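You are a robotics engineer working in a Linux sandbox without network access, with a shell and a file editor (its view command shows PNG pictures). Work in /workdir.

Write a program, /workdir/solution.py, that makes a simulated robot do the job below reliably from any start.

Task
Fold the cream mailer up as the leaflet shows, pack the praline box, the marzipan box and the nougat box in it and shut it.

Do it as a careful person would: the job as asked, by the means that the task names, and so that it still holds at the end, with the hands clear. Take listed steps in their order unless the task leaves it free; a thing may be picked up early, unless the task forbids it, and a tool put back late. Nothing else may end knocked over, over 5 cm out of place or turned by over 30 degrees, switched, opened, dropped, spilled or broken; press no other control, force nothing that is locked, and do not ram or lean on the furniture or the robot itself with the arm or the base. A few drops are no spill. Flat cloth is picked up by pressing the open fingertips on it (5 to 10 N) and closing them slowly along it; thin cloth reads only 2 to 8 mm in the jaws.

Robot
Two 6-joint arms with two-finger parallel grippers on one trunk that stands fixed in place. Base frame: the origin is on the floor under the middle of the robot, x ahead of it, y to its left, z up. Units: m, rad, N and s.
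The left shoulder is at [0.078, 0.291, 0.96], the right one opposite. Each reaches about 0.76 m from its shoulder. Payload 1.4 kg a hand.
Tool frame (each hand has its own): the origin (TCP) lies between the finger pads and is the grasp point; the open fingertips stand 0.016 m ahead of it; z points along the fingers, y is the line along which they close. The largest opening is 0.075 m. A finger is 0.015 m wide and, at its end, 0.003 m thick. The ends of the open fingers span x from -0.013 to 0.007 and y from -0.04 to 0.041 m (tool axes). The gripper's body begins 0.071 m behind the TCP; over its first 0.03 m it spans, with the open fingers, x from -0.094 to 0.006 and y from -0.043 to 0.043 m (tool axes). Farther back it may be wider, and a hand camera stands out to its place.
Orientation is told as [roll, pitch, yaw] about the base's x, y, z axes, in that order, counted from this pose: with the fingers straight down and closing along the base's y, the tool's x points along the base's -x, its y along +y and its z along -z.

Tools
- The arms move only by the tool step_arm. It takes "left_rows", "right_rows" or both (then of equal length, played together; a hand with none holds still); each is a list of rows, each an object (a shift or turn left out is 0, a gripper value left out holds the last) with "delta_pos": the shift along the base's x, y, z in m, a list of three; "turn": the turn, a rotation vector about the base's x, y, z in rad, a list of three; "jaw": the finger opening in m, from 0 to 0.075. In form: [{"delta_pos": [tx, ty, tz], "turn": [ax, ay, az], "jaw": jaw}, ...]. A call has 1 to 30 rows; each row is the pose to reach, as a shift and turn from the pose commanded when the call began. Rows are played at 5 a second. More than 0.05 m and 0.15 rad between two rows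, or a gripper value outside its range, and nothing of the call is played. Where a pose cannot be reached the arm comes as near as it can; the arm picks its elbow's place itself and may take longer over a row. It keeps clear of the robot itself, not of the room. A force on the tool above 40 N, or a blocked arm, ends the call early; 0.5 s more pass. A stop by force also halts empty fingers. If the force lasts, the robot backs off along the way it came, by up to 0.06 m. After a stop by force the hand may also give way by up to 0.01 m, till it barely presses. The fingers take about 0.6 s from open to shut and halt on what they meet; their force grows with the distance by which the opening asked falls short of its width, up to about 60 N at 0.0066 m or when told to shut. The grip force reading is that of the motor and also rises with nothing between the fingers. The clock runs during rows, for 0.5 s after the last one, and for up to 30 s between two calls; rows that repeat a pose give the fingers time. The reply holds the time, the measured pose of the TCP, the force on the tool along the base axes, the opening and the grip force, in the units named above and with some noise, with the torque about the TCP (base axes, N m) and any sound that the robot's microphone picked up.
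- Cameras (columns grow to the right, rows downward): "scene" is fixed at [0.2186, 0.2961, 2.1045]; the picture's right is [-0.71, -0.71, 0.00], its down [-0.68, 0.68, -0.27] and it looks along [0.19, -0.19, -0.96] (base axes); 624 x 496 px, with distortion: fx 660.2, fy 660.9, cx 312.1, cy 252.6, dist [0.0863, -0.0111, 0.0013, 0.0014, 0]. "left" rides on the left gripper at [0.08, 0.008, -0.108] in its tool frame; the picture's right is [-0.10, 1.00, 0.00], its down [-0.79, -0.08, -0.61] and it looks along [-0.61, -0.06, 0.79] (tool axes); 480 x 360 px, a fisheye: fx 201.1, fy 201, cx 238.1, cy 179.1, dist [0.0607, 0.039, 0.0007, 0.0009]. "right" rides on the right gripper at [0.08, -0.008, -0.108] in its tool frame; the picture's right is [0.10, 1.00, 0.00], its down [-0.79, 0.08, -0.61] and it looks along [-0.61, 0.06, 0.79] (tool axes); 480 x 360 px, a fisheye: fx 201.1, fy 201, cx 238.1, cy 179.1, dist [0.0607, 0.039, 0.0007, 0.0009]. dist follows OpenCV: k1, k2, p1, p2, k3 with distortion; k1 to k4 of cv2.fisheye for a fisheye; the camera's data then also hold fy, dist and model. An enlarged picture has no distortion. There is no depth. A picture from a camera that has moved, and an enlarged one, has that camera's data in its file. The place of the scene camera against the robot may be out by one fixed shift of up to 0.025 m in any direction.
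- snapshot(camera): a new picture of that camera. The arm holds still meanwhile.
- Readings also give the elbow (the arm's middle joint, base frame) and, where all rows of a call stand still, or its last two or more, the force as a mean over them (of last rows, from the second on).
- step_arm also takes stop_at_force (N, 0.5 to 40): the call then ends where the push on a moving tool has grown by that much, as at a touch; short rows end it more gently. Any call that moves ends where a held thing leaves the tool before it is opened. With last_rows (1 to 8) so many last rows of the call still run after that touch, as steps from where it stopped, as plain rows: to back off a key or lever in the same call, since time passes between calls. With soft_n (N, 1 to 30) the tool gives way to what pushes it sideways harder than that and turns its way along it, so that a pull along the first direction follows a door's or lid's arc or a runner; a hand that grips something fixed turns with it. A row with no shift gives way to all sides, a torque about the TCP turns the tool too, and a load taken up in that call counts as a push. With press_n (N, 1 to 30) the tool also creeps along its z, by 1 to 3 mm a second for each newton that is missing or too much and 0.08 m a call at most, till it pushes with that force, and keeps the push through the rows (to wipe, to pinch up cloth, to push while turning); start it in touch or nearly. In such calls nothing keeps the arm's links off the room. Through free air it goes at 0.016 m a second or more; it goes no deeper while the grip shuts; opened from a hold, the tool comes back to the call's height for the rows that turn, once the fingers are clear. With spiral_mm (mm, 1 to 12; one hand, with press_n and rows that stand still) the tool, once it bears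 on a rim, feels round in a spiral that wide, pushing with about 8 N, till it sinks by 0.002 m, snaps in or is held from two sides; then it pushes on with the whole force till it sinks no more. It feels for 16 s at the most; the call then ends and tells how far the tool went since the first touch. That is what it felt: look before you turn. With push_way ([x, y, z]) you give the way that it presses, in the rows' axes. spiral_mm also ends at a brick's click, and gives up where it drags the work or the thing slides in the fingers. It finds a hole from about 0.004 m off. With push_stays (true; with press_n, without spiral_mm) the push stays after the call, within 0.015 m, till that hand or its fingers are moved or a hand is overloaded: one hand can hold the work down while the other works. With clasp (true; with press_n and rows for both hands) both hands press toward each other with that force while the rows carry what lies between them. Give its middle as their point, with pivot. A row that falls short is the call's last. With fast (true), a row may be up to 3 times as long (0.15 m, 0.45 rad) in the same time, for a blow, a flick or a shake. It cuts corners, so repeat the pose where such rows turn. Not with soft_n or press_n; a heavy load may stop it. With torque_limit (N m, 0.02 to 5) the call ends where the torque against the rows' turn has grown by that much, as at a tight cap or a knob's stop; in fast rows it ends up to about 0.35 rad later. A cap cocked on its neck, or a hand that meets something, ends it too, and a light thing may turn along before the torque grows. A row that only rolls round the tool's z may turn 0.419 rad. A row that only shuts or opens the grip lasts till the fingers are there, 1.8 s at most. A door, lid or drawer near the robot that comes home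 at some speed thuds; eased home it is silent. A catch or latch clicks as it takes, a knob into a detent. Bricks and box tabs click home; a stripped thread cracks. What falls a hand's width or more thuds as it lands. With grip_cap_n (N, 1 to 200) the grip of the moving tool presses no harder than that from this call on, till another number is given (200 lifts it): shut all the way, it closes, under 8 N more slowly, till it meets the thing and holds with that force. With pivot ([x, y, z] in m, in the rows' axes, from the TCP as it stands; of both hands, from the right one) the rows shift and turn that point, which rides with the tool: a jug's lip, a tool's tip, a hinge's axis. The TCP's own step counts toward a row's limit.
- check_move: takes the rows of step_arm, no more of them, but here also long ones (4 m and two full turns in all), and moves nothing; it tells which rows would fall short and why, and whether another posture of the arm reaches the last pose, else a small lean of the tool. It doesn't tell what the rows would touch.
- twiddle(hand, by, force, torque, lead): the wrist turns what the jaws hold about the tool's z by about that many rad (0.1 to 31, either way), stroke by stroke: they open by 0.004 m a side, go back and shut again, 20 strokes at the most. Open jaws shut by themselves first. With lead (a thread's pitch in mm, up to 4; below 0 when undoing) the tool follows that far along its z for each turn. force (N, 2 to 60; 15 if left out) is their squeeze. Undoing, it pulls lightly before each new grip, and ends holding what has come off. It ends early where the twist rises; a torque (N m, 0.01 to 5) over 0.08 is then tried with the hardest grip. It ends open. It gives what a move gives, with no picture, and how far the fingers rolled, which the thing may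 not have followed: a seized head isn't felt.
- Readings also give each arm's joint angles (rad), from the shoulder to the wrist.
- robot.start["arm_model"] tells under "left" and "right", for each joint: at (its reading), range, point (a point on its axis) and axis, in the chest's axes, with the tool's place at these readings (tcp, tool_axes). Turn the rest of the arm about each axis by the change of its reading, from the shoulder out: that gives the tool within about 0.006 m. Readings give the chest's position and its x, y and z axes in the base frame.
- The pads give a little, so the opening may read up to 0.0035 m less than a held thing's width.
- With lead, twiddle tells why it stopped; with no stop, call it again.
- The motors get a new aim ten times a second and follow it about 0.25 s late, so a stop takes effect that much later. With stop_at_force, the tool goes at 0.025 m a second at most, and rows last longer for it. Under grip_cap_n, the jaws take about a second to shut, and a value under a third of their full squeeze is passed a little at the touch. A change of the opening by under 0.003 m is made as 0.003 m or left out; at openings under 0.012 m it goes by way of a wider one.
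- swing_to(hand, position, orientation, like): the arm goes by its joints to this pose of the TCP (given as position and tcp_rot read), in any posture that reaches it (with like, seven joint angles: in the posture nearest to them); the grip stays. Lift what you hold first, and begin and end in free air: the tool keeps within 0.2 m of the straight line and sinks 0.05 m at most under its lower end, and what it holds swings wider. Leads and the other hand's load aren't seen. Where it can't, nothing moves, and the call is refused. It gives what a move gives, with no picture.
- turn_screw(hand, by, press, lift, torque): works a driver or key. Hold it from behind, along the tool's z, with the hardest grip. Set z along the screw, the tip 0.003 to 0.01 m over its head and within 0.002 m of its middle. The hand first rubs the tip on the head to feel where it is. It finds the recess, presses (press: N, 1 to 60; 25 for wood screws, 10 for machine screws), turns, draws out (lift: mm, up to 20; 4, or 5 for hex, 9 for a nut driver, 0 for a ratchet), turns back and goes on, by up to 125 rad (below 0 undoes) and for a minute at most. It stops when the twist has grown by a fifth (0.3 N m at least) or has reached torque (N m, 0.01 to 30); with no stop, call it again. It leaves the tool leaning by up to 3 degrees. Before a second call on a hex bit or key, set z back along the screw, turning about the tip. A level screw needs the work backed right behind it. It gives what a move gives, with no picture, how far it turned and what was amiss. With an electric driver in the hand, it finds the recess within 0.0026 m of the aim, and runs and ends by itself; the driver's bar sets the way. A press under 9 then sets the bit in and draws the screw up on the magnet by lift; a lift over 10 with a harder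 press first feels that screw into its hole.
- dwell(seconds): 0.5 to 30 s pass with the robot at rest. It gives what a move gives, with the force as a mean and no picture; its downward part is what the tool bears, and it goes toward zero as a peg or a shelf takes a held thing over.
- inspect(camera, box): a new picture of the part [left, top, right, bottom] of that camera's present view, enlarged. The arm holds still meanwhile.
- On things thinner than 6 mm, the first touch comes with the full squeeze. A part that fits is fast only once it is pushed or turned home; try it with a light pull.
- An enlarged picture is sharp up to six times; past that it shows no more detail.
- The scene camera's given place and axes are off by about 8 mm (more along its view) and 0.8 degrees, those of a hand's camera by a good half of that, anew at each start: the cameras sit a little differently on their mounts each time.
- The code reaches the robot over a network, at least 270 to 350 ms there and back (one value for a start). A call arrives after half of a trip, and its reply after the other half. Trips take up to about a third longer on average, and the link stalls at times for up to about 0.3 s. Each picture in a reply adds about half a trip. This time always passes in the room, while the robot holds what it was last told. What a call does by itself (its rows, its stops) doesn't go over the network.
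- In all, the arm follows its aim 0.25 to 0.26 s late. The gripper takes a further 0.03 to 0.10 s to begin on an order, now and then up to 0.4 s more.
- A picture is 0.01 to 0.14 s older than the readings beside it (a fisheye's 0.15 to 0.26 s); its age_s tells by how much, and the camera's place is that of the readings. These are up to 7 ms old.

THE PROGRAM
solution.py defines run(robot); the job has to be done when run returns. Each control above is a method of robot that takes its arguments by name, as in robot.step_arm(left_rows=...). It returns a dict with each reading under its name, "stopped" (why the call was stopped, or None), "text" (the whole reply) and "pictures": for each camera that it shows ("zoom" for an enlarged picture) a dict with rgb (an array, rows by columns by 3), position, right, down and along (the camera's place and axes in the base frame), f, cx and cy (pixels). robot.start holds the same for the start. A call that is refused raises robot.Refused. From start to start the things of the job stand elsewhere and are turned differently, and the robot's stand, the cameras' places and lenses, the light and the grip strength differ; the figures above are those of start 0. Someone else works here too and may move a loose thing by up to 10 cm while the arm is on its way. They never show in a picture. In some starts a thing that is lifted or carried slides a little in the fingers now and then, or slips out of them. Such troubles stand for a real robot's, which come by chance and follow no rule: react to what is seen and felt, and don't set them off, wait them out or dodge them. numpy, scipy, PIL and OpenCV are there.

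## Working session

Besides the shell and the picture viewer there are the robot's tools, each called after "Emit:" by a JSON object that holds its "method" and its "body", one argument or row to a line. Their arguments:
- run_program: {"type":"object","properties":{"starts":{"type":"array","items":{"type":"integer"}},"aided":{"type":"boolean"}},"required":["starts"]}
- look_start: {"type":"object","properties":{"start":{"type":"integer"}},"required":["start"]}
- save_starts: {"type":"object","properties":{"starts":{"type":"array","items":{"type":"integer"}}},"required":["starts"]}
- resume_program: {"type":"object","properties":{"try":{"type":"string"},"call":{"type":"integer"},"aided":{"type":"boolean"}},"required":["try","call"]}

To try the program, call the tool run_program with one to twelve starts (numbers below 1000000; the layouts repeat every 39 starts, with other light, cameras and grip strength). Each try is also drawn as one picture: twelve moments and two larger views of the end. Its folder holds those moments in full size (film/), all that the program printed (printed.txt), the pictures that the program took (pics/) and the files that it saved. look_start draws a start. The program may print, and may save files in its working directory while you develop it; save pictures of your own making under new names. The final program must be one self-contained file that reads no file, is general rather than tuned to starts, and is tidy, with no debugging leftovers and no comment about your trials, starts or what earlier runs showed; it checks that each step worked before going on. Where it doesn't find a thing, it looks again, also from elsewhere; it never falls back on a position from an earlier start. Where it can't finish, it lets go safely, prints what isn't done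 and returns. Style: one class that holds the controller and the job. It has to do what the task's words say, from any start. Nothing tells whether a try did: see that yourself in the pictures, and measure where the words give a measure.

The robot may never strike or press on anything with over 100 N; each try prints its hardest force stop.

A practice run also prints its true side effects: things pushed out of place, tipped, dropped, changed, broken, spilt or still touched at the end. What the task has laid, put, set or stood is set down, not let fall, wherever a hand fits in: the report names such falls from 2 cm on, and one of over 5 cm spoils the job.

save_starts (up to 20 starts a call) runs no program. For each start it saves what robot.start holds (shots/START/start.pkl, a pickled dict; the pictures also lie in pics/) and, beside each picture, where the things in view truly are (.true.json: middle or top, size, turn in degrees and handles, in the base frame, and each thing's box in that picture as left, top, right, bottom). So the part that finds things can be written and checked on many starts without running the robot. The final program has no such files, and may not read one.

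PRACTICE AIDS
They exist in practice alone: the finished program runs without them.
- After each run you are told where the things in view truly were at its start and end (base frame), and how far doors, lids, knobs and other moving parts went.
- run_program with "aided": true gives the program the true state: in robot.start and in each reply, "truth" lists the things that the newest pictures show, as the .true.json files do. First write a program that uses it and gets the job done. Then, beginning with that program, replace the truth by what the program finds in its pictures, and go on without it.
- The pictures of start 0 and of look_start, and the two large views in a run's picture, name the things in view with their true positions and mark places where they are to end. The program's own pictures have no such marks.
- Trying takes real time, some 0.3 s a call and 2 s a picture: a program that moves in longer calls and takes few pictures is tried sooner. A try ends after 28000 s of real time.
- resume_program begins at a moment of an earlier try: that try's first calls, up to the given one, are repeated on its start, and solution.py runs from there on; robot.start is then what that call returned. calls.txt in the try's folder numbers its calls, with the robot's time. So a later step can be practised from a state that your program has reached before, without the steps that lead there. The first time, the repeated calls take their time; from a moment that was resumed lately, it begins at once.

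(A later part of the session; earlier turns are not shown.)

```bash
cd /workdir; ls dev runs; wc -l dev/*.py solution.py
```

```text
dev:
__pycache__
cal.pkl
ctl.py
dry.py
exp.py
feas.py
job.py
layouts.pkl
layouts.py
lib.py
log.py
mont.py
plot.py
replay.py
vis.py

runs:
003_start4
004_start4
005_start4
006_start4
007_start4
008_start4
009_start4
010_start4
011_start4
012_start4
013_start23
013_start4
014_start23
014_start4
015_start23
015_start4
016_start4
017_start4
018_start4
019_start4
020_start12
021_start12
022_start12
023_start12
024_start12
025_start12
026_start12
027_start12
   58 dev/ctl.py
   89 dev/dry.py
   67 dev/exp.py
   21 dev/feas.py
  685 dev/job.py
   26 dev/layouts.py
  130 dev/lib.py
   18 dev/log.py
    9 dev/mont.py
   18 dev/plot.py
   35 dev/replay.py
  115 dev/vis.py
   34 solution.py
 1305 total
```

```bash
cd /workdir; cat dev/job.py
```

```text
"""Fold the mailer as its leaflet shows, pack the three treat boxes and shut it."""
import cv2
import numpy as np
from scipy.spatial.transform import Rotation

HANDS = ("left", "right")
TABLE = 0.72
UP = np.array([0.0, 0.0, 1.0])
TIP = np.array([0.0, 0.0, 0.016])
DOWNWARD = np.diag([-1.0, 1.0, -1.0])
JOINTS = [0, 1, 3, 4, 5, 6]
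STIFFNESS = np.array([80.0, 80.0, 80.0, 12.0, 10.0, 10.0])
FRICTION_LAG = np.array([4.0, 13.0, 8.0, 10.0, 9.0, 7.0]) * 1e-3
UNSEEN_GIVE = np.array([0.0, 0.0, 0.0, 0.01, 0.01, 0.01])
HALF_CARD = 0.0015
CREASE_MOMENT = 1.0


def turn(vector):
    return cv2.Rodrigues(np.asarray(vector, float))[0]


def turn_of(matrix):
    return Rotation.from_matrix(matrix).as_rotvec()


def unit(vector):
    return vector / np.linalg.norm(vector, axis=-1, keepdims=True)


def sind(angle):
    return np.sin(np.radians(angle))


def cosd(angle):
    return np.cos(np.radians(angle))


def make_panels():
    """The blank in mm, u to the right and v toward the lid: parent, hinge point, hinge axis, outline."""
    def whole(half):
        return half + [(-u, v) for u, v in half[::-1]]

    notch = [(11 * cosd(a), -117.8 + 11 * sind(a)) for a in (0, 30, 60)]
    tuck = [(73.5, 221.2), (73.5, 258.4), (71.8, 266.6), (67, 273.9), (59.6, 278.8), (51.3, 280.4)]
    ear = [(85, 57.8), (133.1, 57.8), (137.2, 62), (137.2, 100), (111.7, 114.3), (85, 115.6)]
    outer = [(88.3, 54.3), (95, 56), (153, 56), (153, -56), (95, -56), (88.3, -54.3)]
    top = [(151.3, 52), (158.1, 52), (158.1, -52), (151.3, -52)]
    inner = [(158.1, 51.6), (221.7, 48.6), (221.7, -48.6), (158.1, -51.6)]
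    wing = [(77, 120.6), (85.7, 121.8), (95, 125.2), (105.2, 131.6), (115.6, 141.5), (125, 153),
            (132.9, 165.3), (132.9, 197.3), (77, 217.3)]
    panels = {
        "floor": (None, (0, 0), (1, 0), whole([(88.3, -54), (88.3, 54)])),
        "front": ("floor", (0, -54), (-1, 0), whole([(86.7, -54), (86.7, -117.8)] + notch)),
        "back": ("floor", (0, 54), (1, 0), whole([(86.7, 54), (86.7, 118)])),
        "lid": ("back", (0, 117.4), (1, 0), whole([(78.7, 117.4), (78.7, 222.8)])),
        "tuck": ("lid", (0, 221.2), (1, 0), whole(tuck)),
    }
    for s, side in ((1, "right"), (-1, "left")):
        for name, parent, hinge, outline, flip in (
                ("front ear", "front", 85, ear, -1), ("back ear", "back", 85, ear, 1),
                ("outer", "floor", 88.3, outer, 1), ("top", side + " outer", 151.3, top, 1),
                ("inner", side + " top", 158.1, inner, 1), ("wing", "lid", 77, wing, 1)):
            panels[side + " " + name] = (parent, (s * hinge, 0), (0, -s), [(s * u, flip * v) for u, v in outline])
    return panels


def raster(outlines, holes=()):
    mask = np.zeros((860, 920), np.uint8)
    for value, shapes in ((1, outlines), (0, holes)):
        for shape in shapes:
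            cv2.fillPoly(mask, [np.int32((np.array(shape) + [230, 130]) * 32)], value, shift=4)
    return mask


def covered(mask, uv, *index):
    row = np.clip(np.rint(uv[..., 1] * 2000 + 260), 0, 859).astype(int)
    col = np.clip(np.rint(uv[..., 0] * 2000 + 460), 0, 919).astype(int)
    return mask[index + (row, col)] > 0


def make_edges():
    """Points along the cut edges: panel, place, direction along the edge and direction out of the card."""
    found = []
    for k, outline in [(k, PANELS[name][3]) for k, name in enumerate(NAMES)] + [(0, slot) for slot in SLOTS]:
        corners = np.array(outline, float) / 1000
        for a, b in zip(corners, np.roll(corners, -1, 0)):
            along, count = unit(b - a), round(np.linalg.norm(b - a) / 0.0035)
            for i in range(count):
                point = a + (b - a) * (i + 0.5) / count
                for out in (along[::-1] * (1, -1), along[::-1] * (-1, 1)):
                    if covered(BLANK, point - 0.0012 * out) and not covered(BLANK, point + 0.0009 * out):
                        found.append((k, *point, 0, *along, 0, *out, 0))
    found = np.array(found)
    return found[:, 0].astype(int), found[:, 1:4], found[:, 4:7], found[:, 7:10]


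PANELS = make_panels()
NAMES = list(PANELS)
SLOTS = [[(a * u, b * v) for u, v in ((80.6, 17), (85.6, 17), (85.6, 40.2), (80.6, 40.2))]
         for a in (1, -1) for b in (1, -1)]
MASKS = np.array([raster([PANELS[name][3]]) for name in NAMES])
BLANK = raster([PANELS[name][3] for name in NAMES], SLOTS)
EDGE_PANEL, EDGE_POINT, EDGE_ALONG, EDGE_OUT = make_edges()

# What is estimated: each arm's errors (joint offsets, shift and tilt of its base, twist of its camera,
# and the small turn and shift that differ from pose to pose), the mailer's place and each crease's angle.
ARM = {"left": slice(0, 21), "right": slice(21, 42)}
ARM_SPREAD = np.array([0.012, 0.02, 0.02, 0.05, 0.02, 0.06] + [0.007] * 3 + [0.012] * 3 + [0.004] * 3
                      + [0.003] * 3 + [0.001] * 3)
PLACE = slice(42, 45)
FOLD = slice(45, 45 + len(NAMES))
CARRIES = np.eye(len(NAMES), dtype=bool)
for child in range(len(NAMES) - 1, 0, -1):
    CARRIES[NAMES.index(PANELS[NAMES[child]][0])] |= CARRIES[child]


def project(view, points):
    local = (points - view["place"]) @ view["axes"]
    x, y, z = np.moveaxis(local, -1, 0)
    k = view.get("dist")
    if view.get("model") == "fisheye":
        r = np.hypot(x, y) + 1e-12
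        t = np.arctan2(r, z)
        gain = t * (1 + k[0] * t ** 2 + k[1] * t ** 4 + k[2] * t ** 6 + k[3] * t ** 8) / r
        x, y = x * gain, y * gain
    else:
        x, y = x / np.maximum(z, 1e-3), y / np.maximum(z, 1e-3)
        if k is not None:
            r2 = np.minimum(x * x + y * y, 2.0)
            gain = 1 + k[0] * r2 + k[1] * r2 ** 2 + k[4] * r2 ** 3
            x, y = (x * gain + 2 * k[2] * x * y + k[3] * (r2 + 2 * x * x),
                    y * gain + k[2] * (r2 + 2 * y * y) + 2 * k[3] * x * y)
    return np.stack([view["f"] * x + view["cx"], view.get("fy", view["f"]) * y + view["cy"]], -1)


def sample(image, pixels):
    grid = np.ascontiguousarray(pixels, np.float32).reshape(len(pixels), -1, 2)
    values = cv2.remap(image, grid, None, cv2.INTER_LINEAR, borderMode=cv2.BORDER_REPLICATE)
    return values.reshape(pixels.shape[:-1] + image.shape[2:])


class GiveUp(Exception):
    pass


class MailerJob:
    def __init__(self, robot):
        self.robot = robot
        self.reading = robot.start
        self.state = np.zeros(FOLD.stop)
        self.cov = np.diag(np.r_[ARM_SPREAD, ARM_SPREAD, 1.0, 1.0, 1.0, np.full(len(NAMES), 1e-4)] ** 2)
        self.chain, self.mount, self.lens = {}, {}, {}
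        self.sent, self.last, self.jaw, self.trim = {}, {}, {}, {}
        self.lag = {hand: np.array([FRICTION_LAG, FRICTION_LAG]) for hand in HANDS}
        for hand in HANDS:
            self.learn_arm(hand)
            self.resync(hand)

    # ---- the arms ----

    def learn_arm(self, hand):
        start = self.robot.start
        model, picture = start["arm_model"][hand], start["pictures"][hand]
        chest = np.array(start["chest position"])
        self.chain[hand] = dict(
            at=np.array(model["at"])[JOINTS], limits=np.array(model["range"])[JOINTS],
            points=np.array(model["point"])[JOINTS] + chest, axes=unit(np.array(model["axis"])[JOINTS]),
            tcp=np.array(model["tcp"]) + chest, tool=turn(turn_of(np.array(model["tool_axes"]).T)),
            rest=np.array([0.6 if hand == "left" else -0.6, 0.5, 1.2, 0.8, 1.57, 0.0]))
        place, axes = self.read_pose(hand)
        camera = np.c_[picture["right"], picture["down"], picture["along"]]
        self.mount[hand] = self.lens[hand] = (axes.T @ (picture["position"] - place), turn(turn_of(axes.T @ camera)))

    def read_pose(self, hand):
        axes = Rotation.from_euler("xyz", self.reading[hand + "_tcp_rot"]).as_matrix() @ DOWNWARD
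        return np.array(self.reading[hand + "_position"]), axes

    def read_joints(self, hand):
        guess = np.array(self.reading[hand + "_joint angles"])[JOINTS]
        return self.inverse(hand, *self.read_pose(hand), guess)[0]

    def forward(self, hand, q):
        chain = self.chain[hand]
        rot, shift, points, axes = np.eye(3), np.zeros(3), [], []
        for point, axis, angle in zip(chain["points"], chain["axes"], q - chain["at"]):
            points.append(rot @ point + shift)
            axes.append(rot @ axis)
            rot = rot @ turn(axis * angle)
            shift = points[-1] - rot @ point
        return rot @ chain["tcp"] + shift, rot @ chain["tool"], np.array(points), np.array(axes)

    def inverse(self, hand, place, axes, q):
        limits = self.chain[hand]["limits"]
        for _ in range(40):
            here, rot, points, hinges = self.forward(hand, q)
            error = np.r_[place - here, 0.2 * cv2.Rodrigues(axes @ rot.T)[0].ravel()]
            if np.abs(error).max() < 1e-5:
                break
            jac = np.r_[np.cross(hinges, here - points).T, 0.2 * hinges.T]
            step = jac.T @ np.linalg.solve(jac @ jac.T + 1e-5 * np.eye(6), error)
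            q = np.clip(q + step * min(1, 0.4 / np.abs(step).max()), limits[:, 0] - 0.1, limits[:, 1] + 0.1)
        return q, np.linalg.norm(error)

    def sag(self, hand, q):
        """How far the wrist hangs under the hand's weight without its motors telling."""
        place, axes, points, hinges = self.forward(hand, q)
        return UNSEEN_GIVE * (np.cross(hinges, place + axes @ (-0.03, 0, -0.12) - points) @ (-11 * UP))

    def true_pose(self, hand, q, state=None):
        errors = (self.state if state is None else state)[ARM[hand]]
        place, axes = self.forward(hand, q + errors[:6] + self.sag(hand, q))[:2]
        base, tilt = self.chain[hand]["points"][0], turn(errors[9:12])
        tip = base + tilt @ (place + axes @ TIP - base) + errors[6:9] + errors[18:]
        axes = turn(errors[15:18]) @ tilt @ axes
        return tip - axes @ TIP, axes

    def joints_for(self, hand, place, axes, guess):
        """The readings at which the tool truly has this pose, and whether the arm gets there."""
        errors, limits = self.state[ARM[hand]], self.chain[hand]["limits"]
        base, tilt = self.chain[hand]["points"][0], turn(errors[9:12])
        tip = base + tilt.T @ (place + axes @ TIP - errors[6:9] - errors[18:] - base)
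        axes = tilt.T @ turn(-errors[15:18]) @ axes
        q, miss = self.inverse(hand, tip - axes @ TIP, axes, guess + errors[:6])
        q = q - errors[:6] - self.sag(hand, q)
        return q, miss < 1e-3 and (q > limits[:, 0] + 0.02).all() and (q < limits[:, 1] - 0.02).all()

    def pose(self, hand):
        return self.true_pose(hand, self.read_joints(hand))

    def resync(self, hand):
        self.sent[hand] = self.read_pose(hand)
        self.last[hand] = dict(q=self.read_joints(hand), jaw=self.reading[hand + "_width"], at=TIP, load=np.zeros(6),
                               way=np.zeros(6))
        self.jaw[hand], self.trim[hand] = self.last[hand]["jaw"], np.zeros(6)

    def plan(self, hand, aims, pace):
        """Rows of joint readings that lead through the aims: straight lines, or by the joints for a swing."""
        rows = [self.last[hand]]
        for aim in aims:
            old = rows[-1]
            place, axes = self.true_pose(hand, old["q"])
            at, load, jaw = aim.get("at", TIP), aim.get("load", np.zeros(6)), aim.get("jaw", old["jaw"])
            start = place + axes @ at
            end, twist = aim.get("point", start), turn_of(aim.get("axes", axes) @ axes.T)
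            step = aim.get("pace", pace) / 1000
            count = max(np.linalg.norm(end - start) / step, np.linalg.norm(twist) / min(0.11, 0.03 + 4 * step),
                        np.linalg.norm((load - old["load"])[:3]) / 3, aim.get("rows", 1))
            if aim.get("swing"):
                goal = self.reach(hand, end - aim["axes"] @ at, aim["axes"], self.chain[hand]["rest"])
                count = max(count, np.abs(goal - old["q"]) @ (14, 14, 10, 5, 5, 3) / 1.5, np.abs(goal - old["q"]).max() * 10)
            count = int(np.ceil(count - 1e-6))
            parts = np.arange(1, count + 1) / count
            if aim is aims[-1] and np.linalg.norm(end - start) / count > 0.007:
                parts = np.r_[parts[:-1], 1 - 0.4 / count, 1 - 0.12 / count, 1]
            for part in parts:
                if aim.get("swing"):
                    q = old["q"] + part * (goal - old["q"])
                else:
                    rot = turn(twist * part) @ axes
                    q = self.reach(hand, start + (end - start) * part - rot @ at, rot, rows[-1]["q"])
                rows.append(dict(q=q, at=at, load=old["load"] + (load - old["load"]) * part, folds=aim.get("folds", {}),
                                 jaw=old["jaw"] + (jaw - old["jaw"]) * part if aim.get("ease") else jaw,
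                                 way=np.clip(rows[-1]["way"] + (q - rows[-1]["q"]) / 0.0015, -1, 1)))
        return rows

    def reach(self, hand, place, axes, guess):
        q, possible = self.joints_for(hand, place, axes, guess)
        if not possible:
            raise GiveUp(f"the {hand} hand cannot reach {np.round(place, 3)} {np.round(q, 2)}")
        return q

    def leverage(self, hand, row):
        """How the row's tool point shifts and turns with each joint."""
        place, axes, points, hinges = self.forward(hand, row["q"])
        return np.c_[np.cross(hinges, place + axes @ row["at"] - points), hinges]

    def command(self, hand, row):
        """The pose to ask for so that the soft joints come to the row's readings and push with its load."""
        lag = row["way"] * np.where(row["way"] > 0, *self.lag[hand])
        q = row["q"] + self.leverage(hand, row) @ row["load"] / STIFFNESS + lag + self.trim[hand]
        limits = self.chain[hand]["limits"]
        return self.forward(hand, np.clip(q, limits[:, 0] + 0.01, limits[:, 1] - 0.01))[:2]

    def force(self, hand):
        """The force that the tool exerts, from how far the joints stay behind their command."""
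        row, q = self.last[hand], self.read_joints(hand)
        behind = self.inverse(hand, *self.sent[hand], q)[0] - q - row["way"] * np.where(row["way"] > 0, *self.lag[hand])
        weight = 1 / FRICTION_LAG
        return np.linalg.lstsq(self.leverage(hand, dict(row, q=q))[:, :3] * (weight / STIFFNESS)[:, None], behind * weight)[0]

    def move(self, ways, pace=30, trimmed=False, **options):
        """Play each hand's aims; pace is the longest step of a row in mm. False if the arms were stopped."""
        plans = {hand: self.plan(hand, aims, pace) for hand, aims in ways.items()}
        length, poses, steps = max(map(len, plans.values())), dict(self.sent), []
        for hand, rows in plans.items():
            rows += rows[-1:] * (length - len(rows))
            self.trim[hand] = self.trim[hand] * trimmed
        for i in range(1, length):
            before, poses = poses, {hand: self.command(hand, rows[i]) for hand, rows in plans.items()}
            gaps = {hand: (poses[hand][0] - before[hand][0], turn_of(poses[hand][1] @ before[hand][1].T)) for hand in plans}
            parts = 1 + int(max(max(np.linalg.norm(shift) / 0.046, np.linalg.norm(twist) / 0.14) for shift, twist in gaps.values()))
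< truncated lines 303-442 >
...ed = axes @ turn(state[ARM[hand]][12:15])
        return place + axes @ TIP + twisted @ (self.lens[hand][0] - TIP), twisted @ self.lens[hand][1]

    def seat_camera(self, hand, views):
        """Find how the camera sits on the hand from the outline of the open fingers."""
        outline = []
        for s in (1, -1):
            outline += [(6.5, s * (37.5 + np.interp(z, (-40, -11, 16), (18.6, 6.6, 1.9))), z, 0, s, 0.3)
                        for z in range(13, -41, -2)]
            outline += [(np.interp(z, (-21, 0, 16), (-31.6, -18.1, -4.6)), s * 37.5, z, 0, -s, 0)
                        for z in np.arange(13, -21, -1.5)]
            outline += [(6.5, s * y, 14.5, 0, 0, 1) for y in (38.2, 38.5, 38.8, 39.1)]
        points, outward = np.split(np.array(outline) / 1000, 2, axis=1)
        image = np.mean([view["smooth"].max(2) for view in views], 0)
        prior, change = 1 / np.array([0.005] * 3 + [0.004] * 3) ** 2, np.zeros(6)

        def seated(change):
            return self.mount[hand][0] + change[3:], turn(change[:3]) @ self.mount[hand][1]

        def pixels(change, points):
            return project(dict(views[0], **dict(zip(("place", "axes"), seated(change)))), points)

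        shifts = np.stack(np.meshgrid(*[np.arange(-0.018, 0.0181, 0.0015)] * 3), -1).reshape(-1, 1, 3)
        inner, outer = (np.log(sample(image, pixels(change, points + d * outward - shifts)) + 15) for d in (-1.5, 1.5))
        change[3:] = shifts[np.argmax(np.minimum(outer - inner, 0.5).mean(1))]
        for reach in (4, 3, 2, 2):
            seen = pixels(change, points)
            normal, steps = unit(pixels(change, points + outward) - seen), np.arange(-reach - 1, reach + 1.1, 0.25)
            line = sample(image, seen[:, None] + steps[:, None] * normal[:, None])
            rise, steps = line[:, 8:] - line[:, :-8], steps[4:-4]
            best = np.argmax(rise / np.sqrt(line[:, :-8] + 20) * np.exp(-0.5 * (steps / (reach + 1)) ** 2), 1)
            found, clear, scale = seen + steps[best, None] * normal, rise.max(1) > 20, max(reach / 4, 0.4)
            for _ in range(3):
                miss, *nudged = [((pixels(change + d, points) - found) * normal).sum(1)
                                 for d in np.r_[np.zeros((1, 6)), np.eye(6) * 1e-5]]
                jac, weight = (nudged - miss) / 1e-5, clear / (1 + (miss / scale) ** 2) ** 2 / scale ** 2 / 6
                change -= np.linalg.solve(jac * weight @ jac.T + np.diag(prior), jac @ (weight * miss) + prior * change)
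        self.lens[hand] = seated(change)
        return np.mean(clear & (np.abs(miss) < 1))

    def edge_points(self, rots, shifts, eye, pick=slice(None)):
        """The cut edges on the faces that the eye sees, with their directions along and out of the card."""
        rot = rots[EDGE_PANEL[pick]]
        points, along, out = (np.einsum("nij,nj->ni", rot, a[pick]) for a in (EDGE_POINT, EDGE_ALONG, EDGE_OUT))
        points += shifts[EDGE_PANEL[pick]]
        face = rot[:, :, 2] * np.sign(np.einsum("ni,ni->n", rot[:, :, 2], eye - points))[:, None]
        return points + HALF_CARD * face, along, out, face

    @staticmethod
    def crossings(rots, shifts, eye, points):
        """For each panel and point, how far along the line from the eye to the point the panel is met."""
        origin = np.einsum("kji,kj->ki", rots, eye - shifts)[:, None]
        rays = np.einsum("kji,nj->kni", rots, points - eye)
        far = -origin[..., 2] / np.where(np.abs(rays[..., 2]) < 1e-9, 1e-9, rays[..., 2])
        inside = covered(MASKS, origin[..., :2] + far[..., None] * rays[..., :2], np.arange(len(rots))[:, None])
        return np.where(inside & (far > 0), far, np.inf)

    def match_edges(self, view, state, reach):
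        rots, shifts = self.frames(state)
        points, along, out, _ = self.edge_points(rots, shifts, view["place"])
        met = self.crossings(rots, shifts, view["place"], points)
        met[EDGE_PANEL, np.arange(len(points))] = np.inf
        seen = project(view, points)
        normal = unit((project(view, points + 0.001 * along) - seen)[:, ::-1] * (1, -1))
        side = ((project(view, points + 0.001 * out) - seen) * normal).sum(1)
        normal *= np.sign(side)[:, None]
        rows, cols = view["rgb"].shape[:2]
        pick = np.flatnonzero((met.min(0) > 0.99) & (seen > 3).all(1) & (seen < (cols - 4, rows - 4)).all(1)
                              & (np.abs(side) > 0.12))
        if len(pick) == 0:
            return pick, seen[pick], normal[pick], 0
        steps = np.arange(-reach - 2, reach + 2.1, 0.5)
        line = sample(view["smooth"], seen[pick, None] + steps[:, None] * normal[pick, None])
        blue, steps, index = line[..., 2], steps[2:-2], np.arange(len(pick))
        drop = blue[:, :-4] - blue[:, 4:]
        pale = (blue[:, :-4] + 4) / (line[:, :-4, 0] + 8) > 0.5
        strength = drop / (blue[:, :-4] + 15) * pale
        best = np.clip(np.argmax(strength * np.exp(-0.5 * (steps / (reach + 1)) ** 2), 1), 1, len(steps) - 2)
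        for _ in range(2):
            best = np.clip(best + np.argmax([drop[index, best + d] for d in (-1, 0, 1)], 0) - 1, 1, len(steps) - 2)
        a, b, c = (drop[index, best + d] for d in (-1, 0, 1))
        offset = steps[best] + 0.5 * np.clip(0.5 * (a - c) / np.minimum(a - 2 * b + c, -1e-3), -1, 1)
        good = strength[index, best] > 0.12
        return pick[good], (seen[pick] + offset[:, None] * normal[pick])[good], normal[pick][good], len(pick)

    def edge_system(self, view, state, match):
        """Distances of the model's edges from the matched ones in pixels, and their derivatives."""
        pick, found, normal, _ = match
        rots, shifts = self.frames(state)
        points = self.edge_points(rots, shifts, view["place"], pick)[0]
        seen = project(view, points)
        slope = np.stack([((project(view, points + d) - seen) * normal).sum(1) for d in np.eye(3) * 1e-5], 1) / 1e-5
        jac = np.zeros((len(pick), len(state)))
        jac[:, PLACE] = np.c_[slope[:, :2], np.cross(points - shifts[0], slope)[:, 2]]
        for k, name in enumerate(NAMES[1:], 1):
            hinge = rots[k] @ np.r_[PANELS[name][1], 0] / 1000 + shifts[k]
            axis = rots[k] @ np.r_[PANELS[name][2], 0]
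            jac[:, FOLD.start + k] = np.cross(points - hinge, slope) @ axis * CARRIES[k][EDGE_PANEL[pick]]
        jac[:, ARM[view["hand"]]] = -np.c_[np.cross(points - view["place"], slope), slope] @ view["twists"]
        return ((seen - found) * normal).sum(1), jac

    def camera_twists(self, view, state):
        place, axes = self.camera_pose(view, state)
        moved = [self.camera_pose(view, state + d) for d in np.eye(len(state))[ARM[view["hand"]]] * 1e-4]
        return np.array([np.r_[cv2.Rodrigues(r @ axes.T)[0].ravel(), p - place] for p, r in moved]).T / 1e-4

    def loosen(self, shift=0.0, yaw=0.0, **folds):
        """Allow for what may have moved since the last picture, in mm and degrees."""
        spread = np.zeros(len(self.state))
        spread[PLACE] = shift / 1000, shift / 1000, np.radians(yaw)
        self.cov += np.diag(spread ** 2)

    def track(self, views, reaches=(8, 5, 3, 2, 2)):
        """Refine the whole estimate on these pictures; gives the share of the expected edges that fit."""
        mean, cov = self.state.copy(), self.cov.copy()
        for view in views:
            block = np.arange(len(mean))[ARM[view["hand"]]]
            mean[block[15:]] = cov[block[15:]] = cov[:, block[15:]] = 0
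            cov[block, block] += (ARM_SPREAD * np.where(np.arange(21) < 15, 0.02, 1)) ** 2
        state, prior = mean.copy(), np.linalg.inv(cov)
        for reach in reaches:
            for view in views:
                view["place"], view["axes"] = self.camera_pose(view, state)
                view["twists"] = self.camera_twists(view, state)
            matches, scale = [self.match_edges(view, state, reach) for view in views], max(reach / 4, 0.6)
            for _ in range(3):
                info, pull, misses = prior.copy(), prior @ (state - mean), []
                for view, match in zip(views, matches):
                    view["place"], view["axes"] = self.camera_pose(view, state)
                    miss, jac = self.edge_system(view, state, match)
                    weight = 1 / (1 + (miss / scale) ** 2) ** 2 / (2.5 * scale) ** 2
                    info += jac.T * weight @ jac
                    pull += jac.T @ (weight * miss)
                    misses.append(miss)
                state -= np.linalg.solve(info, pull)
        self.state, self.cov = state, np.linalg.inv(info)
        return (np.abs(np.concatenate(misses)) < 1).sum() / max(1, sum(match[3] for match in matches))

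    def top_view(self, view, height, pitch):
        """The picture as a map of the level plane at this height, and where the map is seen."""
        xs, ys = np.arange(0.06, 0.86, pitch), np.arange(-0.56, 0.72, pitch)
        points = np.stack(np.broadcast_arrays(xs[None], ys[:, None], height), -1)
        pixels, rays = project(view, points), unit(points - view["place"])
        rows, cols = view["rgb"].shape[:2]
        seen = (rays @ view["axes"][:, 2] > 0.35) & (rays[..., 2] < -0.3)
        seen &= (pixels > 1).all(-1) & (pixels < (cols - 2, rows - 2)).all(-1)
        return sample(view["smooth"], pixels), seen, points

    def search_blank(self, view):
        """Best match of the blank's outline with the pale card on the wood: score and place."""
        pitch, size = 0.005, 65
        colour, seen, points = self.top_view(view, TABLE, pitch)
        pale = np.log((colour[..., 2] + 6) / (colour[..., 0] + 6))
        seen &= colour.max(-1) > 60
        if seen.sum() < 2000:
            return 0.0, np.zeros(3)
        low, high = np.percentile(pale[seen], (20, 85))
        middle = low + max(0.5 * (high - low), 0.3)
        evidence = np.float32(np.clip((pale - middle) / 0.15, -1, 1) * seen)
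        evidence = cv2.copyMakeBorder(evidence, size, size, size, size, cv2.BORDER_CONSTANT)
        offsets = np.stack(np.meshgrid(*[np.arange(-size, size + 1) * pitch] * 2), -1)
        best = (0.0, np.zeros(3))
        for yaw in np.radians(np.arange(-180, 180, 4)):
            card = np.uint8(covered(BLANK, offsets @ turn(UP * yaw)[:2, :2]))
            around = cv2.dilate(card, np.ones((11, 11))) - card
            rim = card - cv2.erode(card, np.ones((11, 11)))
            inside = cv2.matchTemplate(evidence, np.float32((card + 2 * rim) / (card + 2 * rim).sum()), cv2.TM_CCORR)
            outside = cv2.matchTemplate(evidence, np.float32(around / around.sum()), cv2.TM_CCORR)
            score = np.maximum(inside, 0) * np.maximum(-outside, 0)
            row, col = np.unravel_index(score.argmax(), score.shape)
            if score[row, col] > best[0]:
                best = (float(score[row, col]), np.r_[points[row, col, :2], yaw])
        return best

    # ---- ways of handling the card ----

    def panel(self, name, folds):
        """Rotation and shift (mm) of a panel in the mailer's frame, were these creases at these angles."""
        state = self.state.copy()
        state[PLACE] = 0
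        for crease, angle in folds.items():
            state[FOLD][NAMES.index(crease)] = np.radians(angle)
        rots, shifts = self.frames(state)
        return rots[NAMES.index(name)], (shifts[NAMES.index(name)] - TABLE * UP) * 1000

    def effort(self, point, folds, bends):
        """The least force and torque at the point that put these shares of their yield moments on the creases."""
        rows, moments = [], []
        for name, share in bends.items():
            _, hinge, axis, outline = PANELS[name]
            rot, shift = self.panel(name, folds)
            length = np.ptp(np.array(outline) @ axis) / 1000
            axis, lever = rot @ np.r_[axis, 0], (point - rot @ np.r_[hinge, 0] - shift) / 1000
            rows.append(np.r_[np.cross(axis, lever), 0.1 * axis])
            moments.append(share * CREASE_MOMENT * length)
        load = np.linalg.lstsq(np.array(rows), np.array(moments), rcond=1e-3)[0]
        return dict(force=load[:3], torque=0.1 * load[3:])

    def on_panel(self, name, spot, grip, folds, bends=None, **more):
        """An aim that rides with a panel: spot and grip are the tool's place and axes on the flat blank."""
        rot, shift = self.panel(name, folds)
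        point = rot @ spot + shift
        if bends:
            more.update(self.effort(point, folds, bends))
        return self.aim(point, rot @ grip, folds=folds, **more)

    def carry(self, name, spot, grip, start, end, bends, step=6):
        count = max(1, int(np.ceil(max(abs(end[k] - start[k]) for k in end) / step)))
        return [self.on_panel(name, spot, grip, {k: start[k] + (end.get(k, start[k]) - start[k]) * i / count for k in start}, bends)
                for i in range(1, count + 1)]

    @staticmethod
    def grip(into, camera, slant=0.0):
        """Tool axes for pinching flat card: fingers along `into`, turned by slant away from the camera's side."""
        into, camera = np.r_[into, 0.0], np.r_[camera, 0.0]
        x, z = cosd(slant) * camera + sind(slant) * into, cosd(slant) * into - sind(slant) * camera
        return np.c_[x, np.cross(z, x), z]

    def hold(self, hand, spot, axes, force=18):
        spot = np.r_[spot, 4.0]
        return [self.aim(spot + 12 * UP, axes, 0), self.aim(spot, force=-force * UP, pace=4)]

    def edge_lift(self, hinge, out, length, axes, angle, name, push=8.0, lift=2.0, holder=None):
        """Aims that press one fingertip against a flat panel's cut edge and raise the panel by friction."""
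        hinge, out = np.r_[hinge, 1.5], np.r_[out, 0.0]
        at, side = (0, 14 * np.sign(axes[:, 1] @ out), 16), np.cross(UP, out)
        beside = hinge + (length + 6) * out - 1.5 * UP

        def load(point, along, across):
            force = across - push * along
            toward = -out if holder is None else np.r_[holder, 0] - point
            return force + side * (force @ out) * (toward @ side) / (toward @ out)

        come = [self.aim(beside + 25 * UP, axes, 28, at=at)]
        edge = hinge + length * out - UP
        work = [self.aim(beside, force=-3 * UP, at=at, pace=5), self.aim(beside, force=-3 * UP, at=at, rows=2),
                self.aim(edge, force=load(edge, out, -4 * UP), at=at, rows=5)]
        for a in np.linspace(0, angle, int(angle / 5) + 1)[1:]:
            along, across = cosd(a) * out + sind(a) * UP, cosd(a) * UP - sind(a) * out
            edge = hinge + length * along - UP
            work.append(self.aim(edge, force=load(edge, along, lift * min(1, a / 20) * across), at=at, pace=3, firm=along, folds={name: a}))
        leave = [self.aim(hinge + (length + 4) * along, at=at, pace=5),
                 self.aim(hinge + (length + 10) * out + (length + 5) * UP, at=at, folds={name: angle - 22})]
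        return come, work, leave
```

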